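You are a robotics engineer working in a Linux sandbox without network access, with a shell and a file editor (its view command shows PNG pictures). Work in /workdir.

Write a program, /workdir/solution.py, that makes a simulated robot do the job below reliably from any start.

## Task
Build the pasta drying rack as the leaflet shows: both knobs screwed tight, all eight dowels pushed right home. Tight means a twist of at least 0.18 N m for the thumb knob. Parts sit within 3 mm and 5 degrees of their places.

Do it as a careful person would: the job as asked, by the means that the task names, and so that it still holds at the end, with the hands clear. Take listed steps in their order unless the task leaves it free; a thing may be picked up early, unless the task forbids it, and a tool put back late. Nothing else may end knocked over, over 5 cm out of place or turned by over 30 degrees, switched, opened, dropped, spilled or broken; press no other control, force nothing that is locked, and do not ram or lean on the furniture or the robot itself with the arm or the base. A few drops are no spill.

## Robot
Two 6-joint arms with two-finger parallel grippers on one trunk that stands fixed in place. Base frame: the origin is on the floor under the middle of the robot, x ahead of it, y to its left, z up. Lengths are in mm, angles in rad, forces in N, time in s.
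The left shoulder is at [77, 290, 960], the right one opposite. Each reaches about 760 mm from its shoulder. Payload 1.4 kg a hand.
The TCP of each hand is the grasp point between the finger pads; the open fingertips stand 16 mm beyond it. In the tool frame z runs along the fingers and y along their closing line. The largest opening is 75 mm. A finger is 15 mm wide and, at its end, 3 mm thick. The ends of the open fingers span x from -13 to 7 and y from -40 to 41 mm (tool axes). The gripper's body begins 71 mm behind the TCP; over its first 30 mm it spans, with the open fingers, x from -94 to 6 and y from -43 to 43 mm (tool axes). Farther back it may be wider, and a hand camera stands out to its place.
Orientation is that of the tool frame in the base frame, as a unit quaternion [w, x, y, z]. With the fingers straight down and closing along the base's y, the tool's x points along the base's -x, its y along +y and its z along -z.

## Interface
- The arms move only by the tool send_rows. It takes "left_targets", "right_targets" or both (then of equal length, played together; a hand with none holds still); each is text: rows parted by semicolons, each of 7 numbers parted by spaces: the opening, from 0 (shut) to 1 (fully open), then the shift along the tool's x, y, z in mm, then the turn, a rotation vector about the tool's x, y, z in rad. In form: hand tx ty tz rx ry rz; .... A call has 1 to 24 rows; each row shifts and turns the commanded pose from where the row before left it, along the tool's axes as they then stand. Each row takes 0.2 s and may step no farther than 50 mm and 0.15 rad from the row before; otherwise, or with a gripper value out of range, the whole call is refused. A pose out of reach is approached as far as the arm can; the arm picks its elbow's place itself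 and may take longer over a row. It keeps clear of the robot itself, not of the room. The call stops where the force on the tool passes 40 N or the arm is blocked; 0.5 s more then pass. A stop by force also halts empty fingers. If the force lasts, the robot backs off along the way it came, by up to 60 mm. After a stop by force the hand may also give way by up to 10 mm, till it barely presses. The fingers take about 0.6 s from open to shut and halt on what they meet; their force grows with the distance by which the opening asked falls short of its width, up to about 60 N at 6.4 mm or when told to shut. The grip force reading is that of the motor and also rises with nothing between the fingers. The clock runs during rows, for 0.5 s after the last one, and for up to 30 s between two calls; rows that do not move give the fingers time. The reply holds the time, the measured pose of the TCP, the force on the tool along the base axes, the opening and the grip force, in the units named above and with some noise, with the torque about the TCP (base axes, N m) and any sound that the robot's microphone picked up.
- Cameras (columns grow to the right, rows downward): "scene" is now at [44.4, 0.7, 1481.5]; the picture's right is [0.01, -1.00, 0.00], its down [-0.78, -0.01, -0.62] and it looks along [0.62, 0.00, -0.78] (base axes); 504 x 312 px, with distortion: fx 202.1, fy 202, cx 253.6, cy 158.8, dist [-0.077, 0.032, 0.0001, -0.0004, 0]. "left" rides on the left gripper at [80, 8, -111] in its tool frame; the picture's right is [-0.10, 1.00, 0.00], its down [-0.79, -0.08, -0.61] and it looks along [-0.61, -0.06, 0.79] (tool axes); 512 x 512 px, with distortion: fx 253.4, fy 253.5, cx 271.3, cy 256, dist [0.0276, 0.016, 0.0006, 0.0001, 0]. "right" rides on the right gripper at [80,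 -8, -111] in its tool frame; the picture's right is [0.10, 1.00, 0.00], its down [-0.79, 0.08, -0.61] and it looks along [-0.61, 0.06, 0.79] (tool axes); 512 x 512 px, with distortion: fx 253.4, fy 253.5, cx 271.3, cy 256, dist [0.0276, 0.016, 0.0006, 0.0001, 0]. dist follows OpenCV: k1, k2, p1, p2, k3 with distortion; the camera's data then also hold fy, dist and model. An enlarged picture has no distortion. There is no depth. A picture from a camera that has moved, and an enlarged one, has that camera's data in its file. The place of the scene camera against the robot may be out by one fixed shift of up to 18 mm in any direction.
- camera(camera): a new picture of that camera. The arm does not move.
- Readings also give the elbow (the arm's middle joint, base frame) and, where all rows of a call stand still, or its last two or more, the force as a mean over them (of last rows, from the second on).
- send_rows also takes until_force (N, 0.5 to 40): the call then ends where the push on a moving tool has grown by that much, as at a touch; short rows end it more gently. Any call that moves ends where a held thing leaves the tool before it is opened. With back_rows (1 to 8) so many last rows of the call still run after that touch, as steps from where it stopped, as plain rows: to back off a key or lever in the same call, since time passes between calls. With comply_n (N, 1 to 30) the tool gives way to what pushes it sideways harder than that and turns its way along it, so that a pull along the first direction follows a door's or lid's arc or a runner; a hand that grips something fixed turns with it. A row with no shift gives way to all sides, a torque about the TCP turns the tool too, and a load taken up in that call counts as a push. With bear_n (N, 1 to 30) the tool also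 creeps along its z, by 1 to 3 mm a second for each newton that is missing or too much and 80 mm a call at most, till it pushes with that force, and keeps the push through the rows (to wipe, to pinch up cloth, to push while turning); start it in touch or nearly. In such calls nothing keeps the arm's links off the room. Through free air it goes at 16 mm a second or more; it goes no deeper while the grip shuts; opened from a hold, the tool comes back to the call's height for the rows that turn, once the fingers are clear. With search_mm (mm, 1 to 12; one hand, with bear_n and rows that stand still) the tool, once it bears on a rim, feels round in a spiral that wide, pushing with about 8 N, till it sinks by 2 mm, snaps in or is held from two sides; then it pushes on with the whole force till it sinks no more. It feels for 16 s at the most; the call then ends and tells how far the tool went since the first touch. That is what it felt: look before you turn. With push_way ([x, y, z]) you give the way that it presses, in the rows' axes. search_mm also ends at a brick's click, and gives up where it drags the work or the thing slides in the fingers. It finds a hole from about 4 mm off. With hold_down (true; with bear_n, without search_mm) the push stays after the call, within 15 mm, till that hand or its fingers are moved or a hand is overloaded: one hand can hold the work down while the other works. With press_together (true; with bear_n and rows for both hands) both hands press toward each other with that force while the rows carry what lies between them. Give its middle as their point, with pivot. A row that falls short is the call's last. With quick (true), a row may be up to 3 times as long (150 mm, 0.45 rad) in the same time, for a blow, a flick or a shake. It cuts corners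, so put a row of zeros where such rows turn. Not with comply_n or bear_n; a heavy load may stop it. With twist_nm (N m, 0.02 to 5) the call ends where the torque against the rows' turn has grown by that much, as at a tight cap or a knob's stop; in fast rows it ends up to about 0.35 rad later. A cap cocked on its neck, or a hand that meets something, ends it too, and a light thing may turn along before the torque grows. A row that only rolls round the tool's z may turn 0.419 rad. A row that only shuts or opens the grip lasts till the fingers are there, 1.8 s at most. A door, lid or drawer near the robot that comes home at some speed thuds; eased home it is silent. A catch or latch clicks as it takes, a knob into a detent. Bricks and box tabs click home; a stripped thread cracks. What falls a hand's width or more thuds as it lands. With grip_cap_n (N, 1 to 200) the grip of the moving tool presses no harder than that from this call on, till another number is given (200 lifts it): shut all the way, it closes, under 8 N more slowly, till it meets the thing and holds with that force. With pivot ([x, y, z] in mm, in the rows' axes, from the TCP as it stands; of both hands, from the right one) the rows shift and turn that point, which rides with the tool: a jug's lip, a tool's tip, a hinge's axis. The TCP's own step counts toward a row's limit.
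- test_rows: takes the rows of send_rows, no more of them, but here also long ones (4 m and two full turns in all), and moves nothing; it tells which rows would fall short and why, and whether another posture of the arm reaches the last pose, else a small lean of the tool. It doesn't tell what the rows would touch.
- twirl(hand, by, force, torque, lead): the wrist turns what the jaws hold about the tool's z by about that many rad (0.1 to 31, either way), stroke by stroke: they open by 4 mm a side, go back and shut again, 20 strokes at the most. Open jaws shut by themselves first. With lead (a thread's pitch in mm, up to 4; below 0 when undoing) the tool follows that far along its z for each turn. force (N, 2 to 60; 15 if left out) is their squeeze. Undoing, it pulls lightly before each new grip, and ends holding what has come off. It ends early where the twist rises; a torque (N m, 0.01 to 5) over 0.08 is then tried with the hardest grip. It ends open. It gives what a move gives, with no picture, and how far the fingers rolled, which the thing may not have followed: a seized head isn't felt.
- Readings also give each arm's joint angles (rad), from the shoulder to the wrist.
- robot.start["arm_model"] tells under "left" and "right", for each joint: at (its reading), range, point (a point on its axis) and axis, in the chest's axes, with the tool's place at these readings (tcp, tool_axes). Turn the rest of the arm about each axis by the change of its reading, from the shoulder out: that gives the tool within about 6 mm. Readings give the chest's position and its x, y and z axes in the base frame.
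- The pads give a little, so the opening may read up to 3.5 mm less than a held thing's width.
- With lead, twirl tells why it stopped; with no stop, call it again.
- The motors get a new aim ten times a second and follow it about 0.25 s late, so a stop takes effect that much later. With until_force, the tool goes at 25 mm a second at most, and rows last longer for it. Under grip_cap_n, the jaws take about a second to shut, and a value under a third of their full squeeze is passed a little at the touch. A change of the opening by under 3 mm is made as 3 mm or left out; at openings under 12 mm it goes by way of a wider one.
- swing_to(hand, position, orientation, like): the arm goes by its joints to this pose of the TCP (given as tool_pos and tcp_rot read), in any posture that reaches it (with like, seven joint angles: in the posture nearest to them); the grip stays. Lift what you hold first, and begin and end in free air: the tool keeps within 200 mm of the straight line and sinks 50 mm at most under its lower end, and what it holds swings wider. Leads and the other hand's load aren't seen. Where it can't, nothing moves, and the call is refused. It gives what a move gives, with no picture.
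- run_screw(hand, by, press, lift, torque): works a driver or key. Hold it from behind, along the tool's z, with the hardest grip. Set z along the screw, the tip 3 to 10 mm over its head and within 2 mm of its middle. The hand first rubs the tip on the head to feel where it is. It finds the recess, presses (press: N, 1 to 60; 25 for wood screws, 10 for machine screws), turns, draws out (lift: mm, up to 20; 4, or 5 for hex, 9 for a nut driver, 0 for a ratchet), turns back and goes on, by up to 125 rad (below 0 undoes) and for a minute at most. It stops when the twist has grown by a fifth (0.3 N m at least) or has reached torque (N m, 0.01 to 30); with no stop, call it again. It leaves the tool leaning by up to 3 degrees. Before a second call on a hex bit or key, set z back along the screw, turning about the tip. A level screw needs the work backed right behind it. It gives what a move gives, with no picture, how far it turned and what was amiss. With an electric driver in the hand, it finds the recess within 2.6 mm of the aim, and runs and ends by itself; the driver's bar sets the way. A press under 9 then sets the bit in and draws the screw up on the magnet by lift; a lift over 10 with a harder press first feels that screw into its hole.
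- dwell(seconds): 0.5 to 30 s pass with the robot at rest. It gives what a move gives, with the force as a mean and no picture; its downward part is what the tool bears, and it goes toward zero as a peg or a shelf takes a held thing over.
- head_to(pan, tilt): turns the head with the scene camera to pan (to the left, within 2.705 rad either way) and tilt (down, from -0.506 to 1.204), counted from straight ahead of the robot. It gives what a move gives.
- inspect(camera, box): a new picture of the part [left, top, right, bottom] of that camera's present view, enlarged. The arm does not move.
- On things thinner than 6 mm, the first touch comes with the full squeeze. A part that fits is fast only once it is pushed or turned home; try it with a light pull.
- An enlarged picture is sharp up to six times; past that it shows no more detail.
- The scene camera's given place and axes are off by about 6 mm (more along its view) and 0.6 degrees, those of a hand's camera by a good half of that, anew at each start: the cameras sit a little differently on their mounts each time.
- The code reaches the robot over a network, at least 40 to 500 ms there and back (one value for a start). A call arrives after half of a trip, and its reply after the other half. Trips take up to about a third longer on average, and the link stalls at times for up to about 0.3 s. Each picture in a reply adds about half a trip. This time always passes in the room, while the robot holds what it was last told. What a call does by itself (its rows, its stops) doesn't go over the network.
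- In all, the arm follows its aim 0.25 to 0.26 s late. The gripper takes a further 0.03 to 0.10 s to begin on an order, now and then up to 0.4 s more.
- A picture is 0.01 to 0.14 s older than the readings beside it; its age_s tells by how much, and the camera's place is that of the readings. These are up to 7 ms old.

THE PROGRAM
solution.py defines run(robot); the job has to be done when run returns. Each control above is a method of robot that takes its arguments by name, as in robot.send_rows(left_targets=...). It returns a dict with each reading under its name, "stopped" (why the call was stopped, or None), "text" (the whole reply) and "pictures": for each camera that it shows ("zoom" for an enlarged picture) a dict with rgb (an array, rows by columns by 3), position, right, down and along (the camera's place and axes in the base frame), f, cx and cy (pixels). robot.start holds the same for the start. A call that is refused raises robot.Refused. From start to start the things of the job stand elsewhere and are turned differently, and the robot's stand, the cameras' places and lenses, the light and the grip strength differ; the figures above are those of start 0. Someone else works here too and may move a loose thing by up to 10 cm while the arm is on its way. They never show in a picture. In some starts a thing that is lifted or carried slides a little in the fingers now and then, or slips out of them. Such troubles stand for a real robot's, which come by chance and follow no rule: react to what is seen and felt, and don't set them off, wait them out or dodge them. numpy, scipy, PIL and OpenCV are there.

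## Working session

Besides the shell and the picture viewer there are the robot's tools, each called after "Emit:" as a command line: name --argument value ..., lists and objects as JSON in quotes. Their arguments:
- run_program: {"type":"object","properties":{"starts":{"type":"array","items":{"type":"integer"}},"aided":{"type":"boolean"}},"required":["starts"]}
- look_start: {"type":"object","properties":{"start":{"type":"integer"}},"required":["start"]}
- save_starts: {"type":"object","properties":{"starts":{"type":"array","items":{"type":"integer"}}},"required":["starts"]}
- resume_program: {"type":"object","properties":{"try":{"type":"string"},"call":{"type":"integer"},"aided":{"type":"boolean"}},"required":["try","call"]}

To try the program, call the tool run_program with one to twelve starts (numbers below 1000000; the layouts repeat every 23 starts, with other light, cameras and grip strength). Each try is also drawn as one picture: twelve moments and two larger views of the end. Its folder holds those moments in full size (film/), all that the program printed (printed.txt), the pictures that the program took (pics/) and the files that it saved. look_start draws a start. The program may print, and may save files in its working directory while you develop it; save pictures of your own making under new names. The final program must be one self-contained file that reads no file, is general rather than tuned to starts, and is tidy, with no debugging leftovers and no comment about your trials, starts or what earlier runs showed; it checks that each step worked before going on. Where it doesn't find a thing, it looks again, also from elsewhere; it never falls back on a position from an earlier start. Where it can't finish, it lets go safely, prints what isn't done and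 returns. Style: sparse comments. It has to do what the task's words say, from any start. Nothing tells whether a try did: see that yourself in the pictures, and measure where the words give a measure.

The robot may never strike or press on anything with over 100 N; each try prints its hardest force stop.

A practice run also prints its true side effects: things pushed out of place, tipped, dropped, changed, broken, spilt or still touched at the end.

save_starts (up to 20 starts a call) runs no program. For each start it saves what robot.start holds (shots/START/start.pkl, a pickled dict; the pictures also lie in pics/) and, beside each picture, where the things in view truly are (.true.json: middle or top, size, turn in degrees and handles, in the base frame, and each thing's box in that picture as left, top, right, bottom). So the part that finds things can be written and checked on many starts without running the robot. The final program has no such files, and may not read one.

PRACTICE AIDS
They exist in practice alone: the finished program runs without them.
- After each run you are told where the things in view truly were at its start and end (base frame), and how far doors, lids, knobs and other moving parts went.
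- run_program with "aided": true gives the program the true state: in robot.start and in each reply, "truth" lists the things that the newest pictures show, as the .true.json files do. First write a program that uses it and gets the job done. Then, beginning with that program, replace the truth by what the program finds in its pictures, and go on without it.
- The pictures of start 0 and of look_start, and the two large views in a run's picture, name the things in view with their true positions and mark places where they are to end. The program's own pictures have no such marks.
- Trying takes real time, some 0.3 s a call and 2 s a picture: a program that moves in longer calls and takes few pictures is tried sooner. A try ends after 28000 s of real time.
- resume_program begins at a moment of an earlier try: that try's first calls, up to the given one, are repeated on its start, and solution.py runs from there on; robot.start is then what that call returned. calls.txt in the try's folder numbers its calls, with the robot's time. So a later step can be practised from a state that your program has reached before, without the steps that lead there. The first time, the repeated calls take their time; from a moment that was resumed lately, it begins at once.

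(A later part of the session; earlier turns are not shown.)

```bash
cd /workdir; cat src/d_model.py src/e_fit.py
```

```text
from c_picture import *

JOINTS = [0, 1, 3, 4, 5, 6]
FULL_OPEN = 75.0


class Filter:
    """One Kalman filter for the errors of arms, cameras and parts together."""

    def __init__(self):
        self.P, self.owners, self.version = np.zeros((0, 0)), [], 0

    def add(self, owner, sigmas):
        n, m = len(self.P), len(sigmas)
        self.P = np.pad(self.P, (0, m))
        self.P[n:, n:] = np.diag(np.square(sigmas))
        self.owners.append(owner)
        return slice(n, n + m)

    def correct(self, delta):
        for owner in self.owners:
            owner.correct(delta[owner.index])
        self.version += 1

    def snapshot(self):
        return [owner.value.copy() for owner in self.owners]

    def restore(self, values):
        for owner, value in zip(self.owners, values):
            owner.value = value.copy()
        self.version += 1

    def root(self):
        scale = np.sqrt(np.diag(self.P) + 1e-14)
        w, V = np.linalg.eigh(self.P / np.outer(scale, scale))
        return scale[:, None] * V * np.sqrt(np.maximum(w, 0))

    def measure(self, H, residual, sigma):
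        H = np.atleast_2d(H)
        gain = self.P @ H.T @ np.linalg.inv(H @ self.P @ H.T + np.eye(len(H)) * sigma ** 2)
        self.correct(gain @ np.atleast_1d(residual))
        self.P -= gain @ H @ self.P
        self.P = (self.P + self.P.T) / 2


def spread(shifts, degrees):
    return np.r_[np.broadcast_to(shifts, 3), np.broadcast_to(degrees, 3) * DEG]


class Body:
    """A rigid thing whose pose is held relative to what carries it."""

    def __init__(self, filt, parent, local, sigmas, shape=None, name=""):
        self.filter, self.parent, self.value, self.shape, self.name = filt, parent, local.copy(), shape, name
        self.index = filt.add(self, sigmas)
        self.cast = np.zeros(2)
        self.known = True

    def correct(self, d):
        self.value = self.value @ pose(rot(d[3:]), d[:3])

    def pose(self):
        return self.value if self.parent is None else self.parent.pose() @ self.value

    def point(self, *p):
        return apply(self.pose(), p or (0, 0, 0))

    def jacobian(self):
        J = np.zeros((6, len(self.filter.P))) if self.parent is None else self.parent.jacobian()
        J[:, self.index] += adjoint(self.pose())
        return J

    def carried_by(self, other):
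        return self is other or (isinstance(self.parent, Body) and self.parent.carried_by(other)) or self.parent is other

    def attach(self, parent):
        X, P = self.pose(), self.filter.P
        rows = adjoint(inv(X)) @ (self.jacobian() - parent.jacobian())
        P[self.index, :] = rows @ P
        P[:, self.index] = P @ rows.T
        self.parent, self.value = parent, inv(parent.pose()) @ X

    def place(self, parent, local, sigmas):
        """Forgets what was known of its pose."""
        P = self.filter.P
        P[self.index, :] = P[:, self.index] = 0
        P[self.index, self.index] = np.diag(np.square(sigmas))
        self.parent, self.value, self.known = parent, local.copy(), True

    def loosen(self, sigmas, frame=None):
        """Admits that it may have moved; sigmas count in its own axes or in those of a pose in the base frame."""
        A = np.eye(6) if frame is None else adjoint(inv(self.pose()) @ frame)
        self.filter.P[self.index, self.index] += A @ np.diag(np.square(sigmas)) @ A.T

    def pin(self, point, way, level, sigma):
        """Tells the filter where one of its points lies along a direction of what carries it."""
        local_way = self.value[:3, :3].T @ way
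        H = np.zeros(len(self.filter.P))
        H[self.index] = np.r_[local_way, np.cross(point, local_way)]
        self.filter.measure(H, level - apply(self.value, point) @ way, sigma)

    def doubt(self, other, point):
        """Standard deviation of one of its points relative to another body, along the base axes."""
        J = self.jacobian() - other.jacobian()
        H = J[:3] - skew(self.point(*point)) @ J[3:]
        return np.sqrt(np.maximum(np.diag(H @ self.filter.P @ H.T), 0))


FINGER = [
    [(6, 0, 16), (-7, 0, 16), (6, 2.5, 16), (-7, 2.5, 16), (6, 0, -7), (-29, 0, -7), (6, 7.5, -7), (-24, 7.5, -7)],
    [(6, 0, -7), (-29, 0, -7), (6, 7.5, -7), (-24, 7.5, -7), (7, 0, -52), (-62, 0, -52), (7, 23.5, -52), (-55, 23.5, -52)],
    corners((-94, 0, -68), (8, 23.5, -48)),
]
FINGER_BALLS = np.array([
    (3.5, 1.4, 13.5, 2.4), (-4.5, 1.4, 13.5, 2.4), (3, 2, 7, 3), (-3, 2, 7, 3), (-11, 2, 7, 3), (2, 3, -1, 3.8), (-8, 3, -1, 3.8),
    (-18, 3, -1, 3.8), (1, 4.5, -10, 5), (-12, 4.5, -10, 5), (-25, 4.5, -10, 5), (-1, 7, -22, 7.5), (-16, 7, -22, 7.5),
    (-31, 7, -22, 7.5), (-3, 10, -38, 10.5), (-24, 10, -38, 10.5), (-45, 10, -38, 10.5), (-5, 12, -56, 13),
    (-30, 12, -56, 13), (-56, 12, -56, 13), (-82, 12, -58, 13)])
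PALM = ((-94, -46, -101), (9, 46, -58))
HAND_BALLS = np.array(
    [(x, y, z, 15) for x in (-80, -56, -30, -6) for y in (-31, -10, 10, 31) for z in (-73, -88)]
    + [(-44, 0, z, 33) for z in (-115, -140, -166)] + [(x, 0, -119, 8) for x in (0, 15, 30, 45, 60)] + [(86, 0, -119, 22)], float)
MASSES = (1.4, 1.0, 0.45, 0.4, 0.75)


class Arm:
    """Kinematics of one arm, with its joint offsets, sag, base play and a little unexplained wander."""
    WANDER = np.array([0.07, 0.05, 0.05, 0.09, 0.14, 0.2]) * DEG

    def __init__(self, filt, start, side):
        self.filter, self.side, self.sign = filt, side, 1 if side == "right" else -1
        model = start["arm_model"][side]
        chest = pose(orthonormal(np.array(start["chest axes"]).T), start["chest position"])
        self.at, self.range = np.array(model["at"])[JOINTS], np.array(model["range"])[JOINTS]
        self.points = apply(chest, np.array(model["point"])[JOINTS])
        self.axes = unit(np.array(model["axis"])[JOINTS] @ chest[:3, :3].T)
        self.tool = chest @ pose(orthonormal(np.array(model["tool_axes"]).T), model["tcp"])
        self.measure_links()
        self.value = np.r_[np.zeros(6), 0.07 * DEG, 0.3 * DEG, 0.12 * DEG, np.zeros(6)]
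        self.index = filt.add(self, np.r_[np.array([0.8, 1.5, 1.5, 2, 2, 2, 0.05, 0.4, 0.08]) * DEG, self.WANDER])
        self.q, self.slack, self.width, self.read_pose, self.cached = self.at.copy(), 0.0, FULL_OPEN, self.tool, None
        self.read(start)
        mount = inv(self.tool) @ camera_pose(start["pictures"][side])
        self.camera = Body(filt, self, mount, spread((2.1, 2.1, 3.7), 0.25), name=side)
        self.fingers = Body(filt, self, np.eye(4), spread(0.25, 0), Fingers(), "fingers")
        self.finger_solids = [(s, planes_of(np.array(piece, float) * [1, s, 1])) for piece in FINGER for s in (-1, 1)]

    def frames(self, Q):
        """Displacement of each link from its place at the start, for rows of joint angles."""
        Q = np.atleast_2d(Q) - self.at
        G, out = np.eye(4), np.empty((len(Q), 6, 4, 4))
        for j in range(6):
            K, t = skew(self.axes[j]), Q[:, j, None, None]
            step = np.zeros((len(Q), 4, 4))
            step[:, :3, :3] = np.eye(3) + np.sin(t) * K + (1 - np.cos(t)) * (K @ K)
            step[:, :3, 3], step[:, 3, 3] = self.points[j] - step[:, :3, :3] @ self.points[j], 1
            out[:, j] = G = G @ step
        return out

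    def fk(self, q):
        return self.frames(q)[0, 5] @ self.tool

    def joints(self, q):
        G = self.frames(q)[0]
        return np.einsum("jab,jb->ja", G[:, :3, :3], self.points) + G[:, :3, 3], np.einsum("jab,jb->ja", G[:, :3, :3], self.axes)

    def measure_links(self):
        zero = np.array([0, 0, np.pi / 2, 0, np.pi / 2, 0])
        P, A = self.joints(zero)
        X, G = self.fk(zero), self.frames(zero)[0]
        self.base = flat(P[0] * [1, 1, 0], np.arctan2(-A[1][0], A[1][1]))
        wrist = P[5] + A[5] * ((P[4] - P[5]) @ A[5])
        self.wrist_in_tool, self.zero_axes = apply(inv(X), wrist), self.base[:3, :3].T @ X[:3, :3]
        self.shoulder, elbow, bend, tip = apply(inv(self.base), [P[1], P[2], P[3], wrist])[:, ::2]
        self.links = [np.linalg.norm(elbow - self.shoulder), np.linalg.norm(bend - elbow), np.linalg.norm(tip - bend)]
        self.crank = np.arctan2(*(bend - elbow)[::-1])
        runs = [(1, P[1], P[2], 48, 6), (2, P[2] + EZ * 45, P[3], 44, 6), (3, P[3], P[4], 38, 2)]
        self.link_balls = [(j, apply(inv(G[j]), np.linspace(a, b, n)), r) for j, a, b, r, n in runs]
        self.link_solids = [(1, inv(G[1]), box_planes(P[1] - 48, P[2] + 48)), (2, inv(G[2]), box_planes(P[2] - 45, P[3] + 42)),
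                            (3, inv(G[3]), box_planes(P[3] - 36, P[4] + 36))]

    def ik(self, X):
        """Joint angles for tool poses (elbow up), and the least margin to a limit in rad; below 0 if out of reach."""
        X = inv(self.base) @ np.asarray(X)
        R = X[..., :3, :3]
        W = R @ self.wrist_in_tool + X[..., :3, 3]
        yaw = np.arctan2(W[..., 1], W[..., 0])
        M = R @ self.zero_axes.T
        c, s = np.cos(yaw)[..., None], np.sin(yaw)[..., None]
        ahead, across = c * M[..., 0, :] + s * M[..., 1, :], c * M[..., 1, :] - s * M[..., 0, :]
        dip = np.arctan2(-M[..., 2, 0], ahead[..., 0])
        x = np.hypot(W[..., 0], W[..., 1]) - self.links[2] * np.cos(dip) - self.shoulder[0]
        z = W[..., 2] + self.links[2] * np.sin(dip) - self.shoulder[1]
        a, b = self.links[:2]
        cosine = (x * x + z * z - a * a - b * b) / (2 * a * b)
        bend = np.arccos(np.clip(cosine, -1, 1))
        upper = np.arctan2(x, z) - np.arctan2(b * np.sin(bend), a + b * np.cos(bend))
        elbow = bend + self.crank
        Q = np.stack([self.sign * yaw, upper, elbow, dip + np.pi / 2 - upper - elbow,
                      np.pi / 2 - self.sign * np.arcsin(np.clip(across[..., 0], -1, 1)),
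                      self.sign * np.arctan2(-across[..., 2], across[..., 1])], -1)
        room = np.minimum(Q - self.range[:, 0], self.range[:, 1] - Q)
        room[..., 4] -= 0.1
        return Q, np.minimum(room.min(-1), np.where(cosine < 1, (bend - 0.3) / 2, 0.85 - cosine))

    def error_terms(self, q):
        """The joints' errors are this matrix times the arm's parameters."""
        P, A = self.joints(q)
        centres = np.vstack([(P[1:5] + P[2:6]) / 2, apply(self.fk(q), (-30, 0, -100))])
        torque = np.array([sum(-0.00981 * MASSES[k] * A[j] @ np.cross(centres[k] - P[j], EZ) for k in range(max(j - 1, 0), 5))
                           for j in range(6)])
        big = np.arange(6) < 3
        return np.c_[np.eye(6), (torque - [0, 8, 6, 0, 0, 0]) * big, torque * ~big, np.eye(6)[0] * self.slack, np.eye(6)]

    def read(self, reply):
        q = np.array(reply[self.side + "_joint angles"])[JOINTS]
        self.slack = np.clip(self.slack - (q[0] - self.q[0]) / (0.2 * DEG) * (abs(q[0] - self.q[0]) > 0.0015), -1, 1)
        moved = np.abs(q - self.q).max()
        if moved > 0.0025:
            self.wander(np.exp(-0.02 - moved / 0.25))
        self.q, self.width = q, reply[self.side + "_grip_width"]
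        self.read_pose = pose(from_quaternion(reply[self.side + "_tcp_rot"]), reply[self.side + "_tool_pos"])
        self.cached = None

    def wander(self, keep, scale=1.0):
        P, part = self.filter.P, slice(self.index.stop - 6, self.index.stop)
        P[part, :] *= keep
        P[:, part] *= keep
        P[part, part] += np.diag((self.WANDER * scale) ** 2 * (1 - keep ** 2))
        self.value[-6:] *= keep
        self.cached = None

    def correct(self, d):
        self.value = self.value + d

    def state(self):
        if self.cached is None:
            self.cached = {"terms": self.error_terms(self.q), "rest": inv(self.fk(self.q)) @ self.read_pose, "version": None}
        if self.cached["version"] != self.filter.version:
            q = self.q + self.cached["terms"] @ self.value
            self.cached.update(version=self.filter.version, q=q, pose=self.fk(q) @ self.cached["rest"], joints=self.joints(q))
        return self.cached

    def pose(self):
        return self.state()["pose"]

    def true_q(self):
        return self.state()["q"]

    def jacobian(self):
        P, A = self.state()["joints"]
        J = np.zeros((6, len(self.filter.P)))
        J[:, self.index] = np.vstack([np.cross(P, A).T, A.T]) @ self.state()["terms"]
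        return J

    def solids(self):
        """Convex pieces as (pose, planes, doubt in mm)."""
        X, G = self.pose(), self.frames(self.true_q())[0]
        found = [(X @ shift(0, s * self.width / 2, 0), planes, 1.5) for s, planes in self.finger_solids]
        found += [(X, box_planes(*PALM), 2), (X @ shift(-44, 0, 0), prism(2, -200, -100, 36), 2)]
        return found, [(X, box_planes((-15, -20, -140), (104, 20, -100)), 2)] + [
            (G[j] @ rest, planes, 3) for j, rest, planes in self.link_solids]

    def balls(self, Q, width, load=None):
        """Centres (postures, balls, 3) and radii of balls that cover the arm, the hand and its load."""
        G = self.frames(Q)
        fingers = FINGER_BALLS + [0, width / 2, 0, 0]
        hand = np.vstack([HAND_BALLS, fingers, fingers * [1, -1, 1, 1]] + ([] if load is None else [load]))
        groups = self.link_balls + [(5, apply(self.tool, hand[:, :3]), hand[:, 3])]
        centres = [points @ G[:, j, :3, :3].transpose(0, 2, 1) + G[:, j, None, :3, 3] for j, points, _ in groups]
        return np.concatenate(centres, 1), np.concatenate([np.broadcast_to(r, len(points)) for _, points, r in groups])
from d_model import *

SAMPLE_PX = 7.0


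class World:
    """What is known of the robot and the parts, and how pictures improve it."""

    def __init__(self, start):
        self.filter = Filter()
        self.arms = {side: Arm(self.filter, start, side) for side in ("left", "right")}
        self.head = None
        self.bodies = []
        self.rng = np.random.default_rng(0)

    def add(self, name, shape, parent, local, sigmas):
        self.bodies.append(Body(self.filter, parent, local, sigmas, shape, name))
        return self.bodies[-1]

    def read(self, reply):
        for arm in self.arms.values():
            arm.read(reply)

    def occluders(self, camera, without=None):
        found = [(b.pose(), planes, -0.25) for b in self.bodies if b.known and b is not without for planes in b.shape.solids]
        for arm in self.arms.values():
            hand, rest = arm.solids()
            own = arm.camera is camera
            if arm is not without:
                found += [(X, planes, doubt if own else doubt + 2) for X, planes, doubt in hand + ([] if own else rest)]
        return found

    def hidden(self, eye, P, occluders):
        out = np.zeros(len(P), bool)
        for X, planes, grow in occluders:
            back = inv(X)
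            out |= behind(apply(back, P), apply(back, eye), planes, grow)
        return out

    def samples(self, view, bodies):
        """Visible outline samples of the bodies, with their rows in the filter."""
        camera = view.camera
        eye, C, camera_rows = camera.point(), camera.pose(), camera.jacobian()
        parts = []
        for k, body in enumerate(bodies):
            X = body.pose()
            local_eye = apply(inv(X), eye)
            near = max(min(box_distance(local_eye, np.eye(4), lo, hi) for lo, hi in body.shape.boxes), 90)
            edges = Edges(local_eye, SAMPLE_PX * near / view.f[0])
            body.shape.outline(edges)
            if edges.rows:
                rows = np.vstack(edges.rows)
                rows = np.c_[apply(X, rows[:, :3]), rows[:, 3:6] @ X[:3, :3].T, rows[:, 6:9] @ X[:3, :3].T, rows[:, 9:],
                             np.full(len(rows), k), np.full(len(rows), edges.step)]
                parts.append(rows[view.shows(rows[:, :3])])
        rows = np.vstack(parts + [np.zeros((0, 12))])
        if not bodies[0].shape.exposed:
            rows = rows[~self.hidden(eye, rows[:, :3], self.occluders(camera))]
        P = rows[:, :3]
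        uv, depth = view.project(P)
        along = (view.project(P + rows[:, 3:6] * 0.1)[0] - uv) * 10
        normal = unit(along[:, ::-1] * [-1, 1])
        normal *= np.where(((view.project(P + rows[:, 6:9] * 0.1)[0] - uv) * normal).sum(1) > 0, -1, 1)[:, None]
        slope = np.stack([((view.project(P + e * 0.1)[0] - uv) * normal).sum(1) * 10 for e in np.eye(3)], 1)
        twist_rows, owner = np.c_[slope, np.cross(P, slope)], rows[:, 10].astype(int)
        H = np.zeros((len(P), len(self.filter.P)))
        for k in np.unique(owner):
            H[owner == k] = twist_rows[owner == k] @ (bodies[k].jacobian() - camera_rows)
        sigma = np.hypot(0.3, rows[:, 9] * view.f[0] / depth)
        share = np.minimum(np.linalg.norm(along, axis=1) * rows[:, 11] / SAMPLE_PX, 1)
        return {"uv": uv, "normal": normal, "H": H, "sigma": sigma, "share": share, "owner": owner, "P": P}

    def responses(self, view, bodies, s, reach):
        rise, score = np.zeros((2, len(s["uv"]), 2 * reach + 1), np.float32)
        for k in np.unique(s["owner"]):
            mine = s["owner"] == k
            rise[mine], score[mine] = view.profiles(s["uv"][mine], s["normal"][mine], reach, bodies[k].shape.colour)
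        return rise, score

    def search(self, views, bodies, root):
        """A wide search over the likeliest errors; returns the best one in units of the filter's root."""
        sets = [self.samples(view, bodies) for view in views]
        B = np.vstack([s["H"] for s in sets]) @ root
        if len(B) < 8:
            return np.zeros(len(root))
        share = np.concatenate([s["share"] for s in sets])
        _, size, axes = np.linalg.svd(B * np.sqrt(share / share.sum())[:, None], full_matrices=False)
        axes = axes[:int(np.clip((size > 0.35).sum(), 1, 12))]
        B = B @ axes.T
        typical = np.percentile(np.linalg.norm(B, axis=1), 85)
        if typical < 1.0:
            return np.zeros(len(root))
        reach = int(np.clip(3.2 * typical + 3, 6, 110))
        score = np.vstack([self.responses(view, bodies, s, reach)[1] for view, s in zip(views, sets)])
        score *= (score >= cv2.dilate(score, np.ones((1, 3)))) * share[:, None]
        keep = self.rng.permutation(len(B))[:450]
        B, score, rows = B[keep], score[keep], np.arange(len(keep))
        worth = np.clip(share.sum() / 1.5, 12, 90) / share[keep].sum()
        best, width = np.zeros((1, len(axes))), 1.3
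        for _ in range(9):
            blur = max(typical * width * 0.17, 1.0)
            offsets = np.arange(-int(2.5 * blur), int(2.5 * blur) + 1)
            field = np.zeros_like(score)
            for k in offsets[::max(1, int(blur / 4))]:
                wide = cv2.dilate(score, np.ones((1, max(1, int(blur / 4)) | 1))) if blur >= 8 else score
                np.maximum(field, np.roll(wide, k, 1) * np.float32(np.exp(-0.5 * (k / blur) ** 2)), out=field)
            field[:, [0, -1]] = 0
            step = self.rng.standard_normal((1200, len(axes))) * width * self.rng.uniform(0.3, 1.2, (1200, 1))
            step *= self.rng.random(step.shape) < 0.7
            tried = np.vstack([best, best[self.rng.integers(len(best), size=1200)] + step])
            at = np.clip(tried @ B.T + reach + 0.5, 0, 2 * reach).astype(int)
            merit = field[rows, at].sum(1) * worth - 0.3 * (tried ** 2).sum(1)
            best, width = tried[np.argsort(-merit)[:12]], max(width * 0.62, 0.7 / typical)
        return best[0] @ axes

    def matches(self, view, bodies, reach):
        """Samples with the offset of the nearest good edge and its strength."""
        s = self.samples(view, bodies)
        rise, score = self.responses(view, bodies, s, reach + 1)
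        offsets = np.arange(-reach, reach + 1)
        peak = (rise[:, 1:-1] >= rise[:, :-2]) & (rise[:, 1:-1] > rise[:, 2:])
        merit = peak * score[:, 1:-1] * np.exp(-0.5 * (offsets / np.hypot(0.45 * reach, s["sigma"])[:, None]) ** 2)
        at, rows = merit.argmax(1), np.arange(len(merit))
        a, b, c = rise[rows, at], rise[rows, at + 1], rise[rows, at + 2]
        s["offset"] = offsets[at] + np.clip(0.5 * (a - c) / np.minimum(a - 2 * b + c, -1e-6), -0.5, 0.5)
        s["strength"] = score[rows, at + 1] * (merit[rows, at] > 0)
        return s

    def solve(self, views, bodies):
        root = self.filter.root()
        total = self.search(views, bodies, root)
        self.filter.correct(root @ total)
        for reach, slack in ((5, 1.5), (4, 0.8), (3, 0.3), (3, 0.0)):
            sets = [self.matches(view, bodies, reach) for view in views]
            s = {key: np.concatenate([one[key] for one in sets]) for key in sets[0]}
            B, step = s["H"] @ root, np.zeros(len(root))
            for _ in range(3):
                miss = (s["offset"] - B @ step) / (s["sigma"] + slack)
                weight = 0.12 * s["share"] * np.clip(s["strength"] / 0.5, 0, 1) ** 2 / s["sigma"] ** 2 / (1 + (miss / 1.8) ** 2) ** 2
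                A = np.eye(len(root)) + (B.T * weight) @ B
                step = np.linalg.solve(A, B.T @ (weight * s["offset"]) - total)
            self.filter.correct(root @ step)
            total += step
        good = np.clip((s["strength"] - 0.1) / 0.2, 0, 1) * (np.abs(s["offset"] - B @ step) < 0.8 + 1.3 * s["sigma"])
        seen = np.bincount(s["owner"], s["share"], len(bodies))
        agree = np.bincount(s["owner"], s["share"] * good, len(bodies)) / np.maximum(seen, 1e-6)
        return root @ np.linalg.solve(A, root.T), dict(zip(bodies, zip(agree, seen))), np.linalg.norm(total)

    def fit(self, views, bodies=None, least=0.45):
        """Fits the model to pictures of one moment. Returns (share of outline found, samples in view) for each body."""
        bodies = [b for b in bodies or self.bodies if b.known and b.shape.colour]
        before, report = self.filter.snapshot(), {}
        while bodies:
            P, verdict, self.surprise = self.solve(views, bodies)
            report.update(verdict)
            doubtful = [b for b in bodies if verdict[b][0] < least and verdict[b][1] > 3]
            if not doubtful:
                self.filter.P = P
                break
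            self.filter.restore(before)
            worst = min(verdict[b][0] for b in doubtful)
            bodies = [b for b in bodies if verdict[b][1] > 0 and not (b in doubtful and verdict[b][0] < worst + 0.15)]
        return report
```

```bash
cd /workdir; cat src/f_find.py src/g_motion.py
```

```text
from e_fit import *

CELL = 2.0


def patch(xs, ys, z):
    return [(x, y, z) for x in xs for y in ys]


def slab_pattern(length, width, z, clear=5.0):
    """Points on a flat top, and points round it that should be of another colour."""
    xs, ys = np.linspace(3 - length / 2, length / 2 - 3, 9), np.linspace(3 - width / 2, width / 2 - 3, 3)
    sides = patch(xs, (-width / 2 - clear, width / 2 + clear), z)
    return patch(xs, ys, z), sides + patch((-length / 2 - clear, length / 2 + clear), ys, z) * 2


def disc(radius, z, count=12):
    return [(radius * np.cos(t), radius * np.sin(t), z) for t in np.arange(count) * 2 * np.pi / count]


POST_PATTERN = [(x, 0, z) for x in (-9, 0) for z in (26, 38, 50, 62)], [(0, y, z) for y in (-23, 23) for z in (26, 38, 50)]
HOLDER_PATTERN = patch((-15,), (-12, 0, 12), 10) + patch((-8, 0), (-14, 14), 15)
KNOB_PATTERN = disc(13, 10), disc(24, 9)
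KNOB_TOP = disc(7, 16, 6)


class Survey:
    """Pictures of the work area laid out as maps seen from above, to be searched for patterns."""

    def __init__(self, world, views, board):
        self.world, self.views, self.frame = world, views, board.pose()
        self.origin = -BOARD[:2] / 2 - [130, 90]
        self.shape = tuple(((BOARD[:2] + [220, 180]) / CELL).astype(int))
        self.maps = {}

    def layer(self, colour, z):
        if (colour, z) not in self.maps:
            grid = np.stack(np.indices(self.shape), -1) * CELL + self.origin
            P = apply(self.frame, np.dstack([grid, np.full(self.shape, z)]))
            total, count = np.zeros((2,) + self.shape, np.float32)
            for view in self.views:
                shown = view.shows(P, 1) * view.f[0] ** 4
                total += shown * likeness(view.sample(view.project(P)[0]), colour, view.camera.cast)
                count += shown
            self.maps[colour, z] = total / np.maximum(count, 1e-6)
        return self.maps[colour, z]

    def mean(self, colour, points, yaw):
        total = np.zeros(self.shape, np.float32)
        for x, y, z in np.array(points) @ rot(EZ * yaw).T:
            move = np.float32([[1, 0, -round(y / CELL)], [0, 1, -round(x / CELL)]])
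            total += cv2.warpAffine(self.layer(colour, round(z)), move, self.shape[::-1], flags=cv2.INTER_NEAREST)
        return total / len(points)

    def without(self, X, half):
        """A penalty on a rectangle round a pose."""
        grid = np.stack(np.indices(self.shape), -1) * CELL + self.origin
        return -9.0 * (np.abs((grid - X[:2, 3]) @ X[:2, :2]) < half).all(-1)

    def search(self, colour, inside, outside, yaws=(0.0,), count=1, apart=25.0, bonus=None):
        """The best places as (score, pose on the board)."""
        scores = np.array([self.mean(colour, inside, yaw) - self.mean(colour, outside, yaw) for yaw in yaws])
        best = scores.max(0) + (0 if bonus is None else bonus)
        grid, found = np.stack(np.indices(self.shape), -1) * CELL + self.origin, []
        for _ in range(count):
            at = np.unravel_index(best.argmax(), self.shape)
            X = flat(np.r_[grid[at], 0], yaws[scores[:, at[0], at[1]].argmax()])
            found.append((float(best[at]), X))
            span = np.abs(np.array(inside)).max(0)[:2] + apart
            best[(np.abs((grid - grid[at]) @ X[:2, :2]) < span).all(-1)] = -9
        return found


def find_board(view):
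    """The board's pose from its blue outline; its known size gives the height."""
    blue = (likeness(cv2.blur(view.rgb, (3, 3)), "blue", view.camera.cast) > 0.5).astype(np.uint8)
    blue = cv2.morphologyEx(blue, cv2.MORPH_OPEN, np.ones((2, 2)))
    count, labels, stats, _ = cv2.connectedComponentsWithStats(blue)
    if count < 2 or stats[1:, 4].max() < 800:
        return None
    eye = view.camera.point()
    level = eye[2] - 700
    clouds = {k: view.on_level(np.argwhere(labels == k)[:, ::-1], level)[:, :2]
              for k in range(1, count) if stats[k, 4] > 0.1 * stats[1:, 4].max()}
    main = clouds[1 + stats[1:, 4].argmax()].mean(0)
    cloud = np.vstack([c for c in clouds.values() if (np.abs(c.mean(0) - main) < BOARD[:2] * [0.5, 0.8]).all()])
    centre, size, angle = cv2.minAreaRect(cloud.astype(np.float32))
    if abs(max(size) / max(min(size), 1) / (BOARD[1] / BOARD[0]) - 1) > 0.12:
        return None
    place = eye + (np.r_[centre, level] - eye) * BOARD[1] / max(size)
    return flat(place, wrap(angle * DEG + (np.pi / 2 if size[0] > size[1] else 0), np.pi))
from f_find import *

JOINT_COST = np.array([450, 450, 330, 200, 170, 110.0])
TRUNK = (np.array([-200, -190, 0.0]), np.array([110, 190, 1500.0]))


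class Trouble(Exception):
    """A step did not work out."""


class Room:
    """What one arm has to keep clear of."""

    def __init__(self, world, board, arm, ignore=(), width=None, keep_off=None):
        self.arm, self.width = arm, arm.width if width is None else width
        known = [b for b in world.bodies if b.known and b not in ignore]
        load = lambda a: np.vstack([np.zeros((0, 4))] + [
            np.c_[apply(inv(a.pose()) @ b.pose(), b.shape.balls()[:, :3]), b.shape.balls()[:, 3]] for b in known if b.carried_by(a)])
        self.load = load(arm)
        loose = [b for b in known if not any(b.carried_by(a) for a in world.arms.values())]
        self.boxes = [(b.pose(), lo, hi) for b in loose for lo, hi in b.shape.boxes] + [(np.eye(4), *TRUNK)]
        if board is not None:
            B, edge = board.pose(), BOARD[1] / 2 + 10
            self.boxes += [(B, np.array(lo, float), np.array(hi, float)) for lo, hi in (
                ((-280, -900, -60), (900, 900, -BOARD[2])), ((240, -900, -60), (900, 900, 330)),
                ((-200, edge, -60), (900, 900, 45)), ((-200, -900, -60), (900, -edge, 45)))]
        other = next(a for a in world.arms.values() if a is not arm)
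        postures = [other.true_q()] + [other.ik(X)[0] for X in keep_off or ()]
        centres, radii = other.balls(postures, other.width, load(other))
        self.other = centres.reshape(-1, 3), np.tile(radii, len(postures)) + 4

    def clearance(self, Q):
        centres, radii = self.arm.balls(Q, self.width, self.load)
        low, high = centres.min((0, 1)) - 110, centres.max((0, 1)) + 110
        least = np.full(len(centres), 60.0)
        for X, lo, hi in self.boxes:
            box = apply(X, corners(lo, hi))
            if (box.max(0) > low).all() and (box.min(0) < high).all():
                least = np.minimum(least, (box_distance(centres, X, lo, hi) - radii).min(1))
        near = ((self.other[0] > low - 50) & (self.other[0] < high + 50)).all(1)
        if near.any():
            there, size = self.other[0][near], self.other[1][near]
            for k in range(0, len(centres), 64):
                apart = cdist(centres[k:k + 64].reshape(-1, 3), there) - size
                least[k:k + 64] = np.minimum(least[k:k + 64], (apart.min(1).reshape(-1, len(radii)) - radii).min(1))
        return least

    def route(self, start, goal, rng, wanted=22.0):
        """Way points in joint space: a lazy shortest path through postures drawn between the two."""
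        arm, ends = self.arm, np.array([start, goal])
        at_ends = self.clearance(ends)
        length = lambda d: np.linalg.norm(d * JOINT_COST, axis=-1)

        def free(Q):
            need = np.min([np.minimum(c - 1.5 + 0.12 * length(Q - q), wanted) for c, q in zip(at_ends, ends)], 0)
            return self.clearance(Q) >= need

        def passable(a, b):
            Q = np.linspace(a, b, int(length(b - a) / 14) + 2)
            return free(Q[::4]).all() and free(Q).all()

        if passable(start, goal):
            return ends
        for count, scatter in ((50, 0.2), (120, 0.35), (200, 0.5)):
            lifted = [arm.ik(shift(0, 0, up) @ arm.fk(q) @ shift(0, 0, -back))
                      for q in ends for up in (0, 30, 70, 130, 200) for back in (0, 50, 120) if up or back]
            t = rng.random((count, 1))
            Q = start + (goal - start) * t + rng.standard_normal((count, 6)) * scatter - [0, 0.7 * scatter, 0, 0, 0, 0]
            Q = np.vstack([q for q, margin in lifted if margin > 0.03] + [Q])
            Q = Q[(np.abs(arm.ik(arm.frames(Q)[:, 5] @ arm.tool)[0] - Q).max(1) < 0.01)
                  & (arm.ik(arm.frames(Q)[:, 5] @ arm.tool)[1] > 0.05)]
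            Q = np.vstack([ends, Q[free(Q)]])
            cost, checked = length(Q[:, None] - Q[None]) + 40, set()
            for _ in range(250):
                far, before = dijkstra(cost, indices=0, return_predecessors=True)
                if not np.isfinite(far[1]):
                    break
                path = [1]
                while path[0]:
                    path.insert(0, before[path[0]])
                for i, j in zip(path, path[1:]):
                    if (i, j) not in checked and not passable(Q[i], Q[j]):
                        cost[i, j] = cost[j, i] = np.inf
                        break
                    checked.add((i, j))
                else:
                    return Q[path]
        if wanted > 10:
            return self.route(start, goal, rng, 8.0)
        raise Trouble(f"no clear way for the {arm.side} arm")


class Driver:
    """Moves the arms in terms of where the hands truly are, and takes pictures."""

    def __init__(self, robot):
        self.robot, self.world, self.reply = robot, World(robot.start), robot.start
        self.left, self.right = self.world.arms["left"], self.world.arms["right"]
        self.board, self.frames = None, {side: robot.start["pictures"][side] for side in ("left", "right", "scene")}
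        for arm in (self.left, self.right):
            arm.aim, arm.opening = arm.read_pose, min(arm.width / FULL_OPEN, 1.0)

    def call(self, name, **arguments):
        reply = getattr(self.robot, name)(**arguments)
        if "left_tool_pos" in reply:
            self.reply = reply
            self.world.read(reply)
        return reply

    def other(self, arm):
        return self.left if arm is self.right else self.right

    def room(self, arm, **options):
        return Room(self.world, self.board, arm, **options)

    def force(self, arm):
        return np.array(self.reply.get(arm.side + "_mean force") or self.reply[arm.side + "_ft_force"])

    def play(self, aims, **options):
        """Sends aims, one to a row, for one or both arms. Returns why the robot stopped, if it did."""
        for first in range(0, max(map(len, aims.values())), 24):
            targets, last = {}, {}
            for arm, poses in aims.items():
                rows, last[arm] = [], arm.aim
                for X in poses[first:first + 24]:
                    step = inv(last[arm]) @ X
                    rows.append(" ".join(f"{v:.5f}" for v in (arm.opening, *step[:3, 3], *rotvec(step[:3, :3]))))
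                    last[arm] = X
                targets[arm.side + "_targets"] = ";".join(rows)
            stopped = self.call("send_rows", **targets, **options)["stopped"]
            for arm in aims:
                arm.aim = arm.read_pose if stopped or "bear_n" in options else last[arm]
            if stopped:
                return stopped
        return None

    def aim_for(self, arm, X):
        """The pose to ask for so that the hand truly gets to X."""
        q, _ = arm.ik(X)
        return arm.fk(q - arm.error_terms(q) @ arm.value) @ inv(arm.fk(q)) @ X

    def steps(self, A, B, pace, turn=0.13):
        d, w = gap(A, B)
        n = int(max(1, np.ceil(np.linalg.norm(d) / pace), np.ceil(np.linalg.norm(w) / turn)))
        return [between(A, B, (k + 1) / n) for k in range(n)]

    def line(self, arm, X, pace=25.0, **options):
        return self.play({arm: self.steps(arm.aim, self.aim_for(arm, X), pace)}, **options)

    def nudge(self, arm, d, w=(0, 0, 0), pace=10.0, **options):
        """Moves the aim by a shift and a turn in base axes."""
        X = arm.pose()
        step = inv(X) @ pose(rot(w) @ X[:3, :3], X[:3, 3] + d)
        return self.play({arm: self.steps(arm.aim, arm.aim @ step, pace)}, **options)

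    def settle(self, arm, X, within=0.7, point=(0, 0, 0), tries=4):
        """Works off what friction leaves between the hand and X; point is the place in the hand that matters."""
        for _ in range(tries):
            d, w = gap(arm.pose(), X)
            if np.linalg.norm(apply(X, point) - apply(arm.pose(), point)) < within and np.linalg.norm(w) < 0.8 * DEG * within:
                return
            if np.linalg.norm(d) > 12:
                raise Trouble(f"the {arm.side} hand is held up")
            self.nudge(arm, d * 0.9, w * 0.9)

    def travel(self, arm, X, opening=None, ignore=(), pace=42.0):
        goal, margin = arm.ik(X)
        if margin < -0.02:
            raise Trouble(f"out of the {arm.side} arm's reach")
        arm.opening = arm.opening if opening is None else opening / FULL_OPEN
        room = self.room(arm, ignore=ignore, width=max(arm.width, opening or 0))
        way = room.route(arm.true_q(), goal, self.world.rng)
        Q = np.vstack([np.linspace(a, b, 60) for a, b in zip(way, way[1:])])
        errors = [arm.error_terms(q) @ arm.value for q in (Q[0], Q[-1])]
        poses = arm.frames(Q - np.linspace(*errors, len(Q)))[:, 5] @ arm.tool
        poses[0] = arm.aim
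        moves = [gap(A, B) for A, B in zip(poses, poses[1:])]
        done = np.r_[0, np.cumsum([max(np.linalg.norm(d) / pace, np.linalg.norm(w) / 0.135) for d, w in moves])]
        n = int(np.ceil(done[-1] + 1.2))
        speeds = np.ones(n)
        speeds[[0, -1]] = 0.4
        marks = np.interp(np.cumsum(speeds) / speeds.sum() * done[-1], done, np.arange(len(done)))
        aims = [between(poses[min(int(m), len(poses) - 2)], poses[min(int(m), len(poses) - 2) + 1], m - min(int(m), len(poses) - 2))
                for m in marks]
        stopped = self.play({arm: aims})
        if stopped or np.linalg.norm(gap(arm.pose(), X)[0]) > 20:
            raise Trouble(f"the {arm.side} arm did not arrive: {stopped}")

    def grip(self, arm, width, **options):
        arm.opening = width / FULL_OPEN
        return self.play({arm: [arm.aim]}, **options)

    def view(self, camera, points=None, border=25.0):
        """A picture, enlarged round the points if there are any; None if they lie outside it."""
        if points is None:
            self.frames[camera.name] = picture = self.call("camera", camera=camera.name)["pictures"][camera.name]
        else:
            whole = View(self.frames[camera.name], camera)
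            uv, depth = whole.project(np.atleast_2d(points))
            if depth.min() < 20 or not whole.shows(np.atleast_2d(points)).any():
                return None
            uv = np.clip(uv, 0, whole.size)
            need = uv.max(0) - uv.min(0) + 2 * border * whole.f[0] / depth.min()
            half = whole.size / 2 * np.clip((need / whole.size).max(), 1 / 6, 1)
            middle = np.clip((uv.max(0) + uv.min(0)) / 2, half, whole.size - half)
            box = [int(round(v)) for v in np.r_[middle - half, middle + half]]
            picture = self.call("inspect", camera=camera.name, box=box)["pictures"]["zoom"]
        return View(picture, camera)
```

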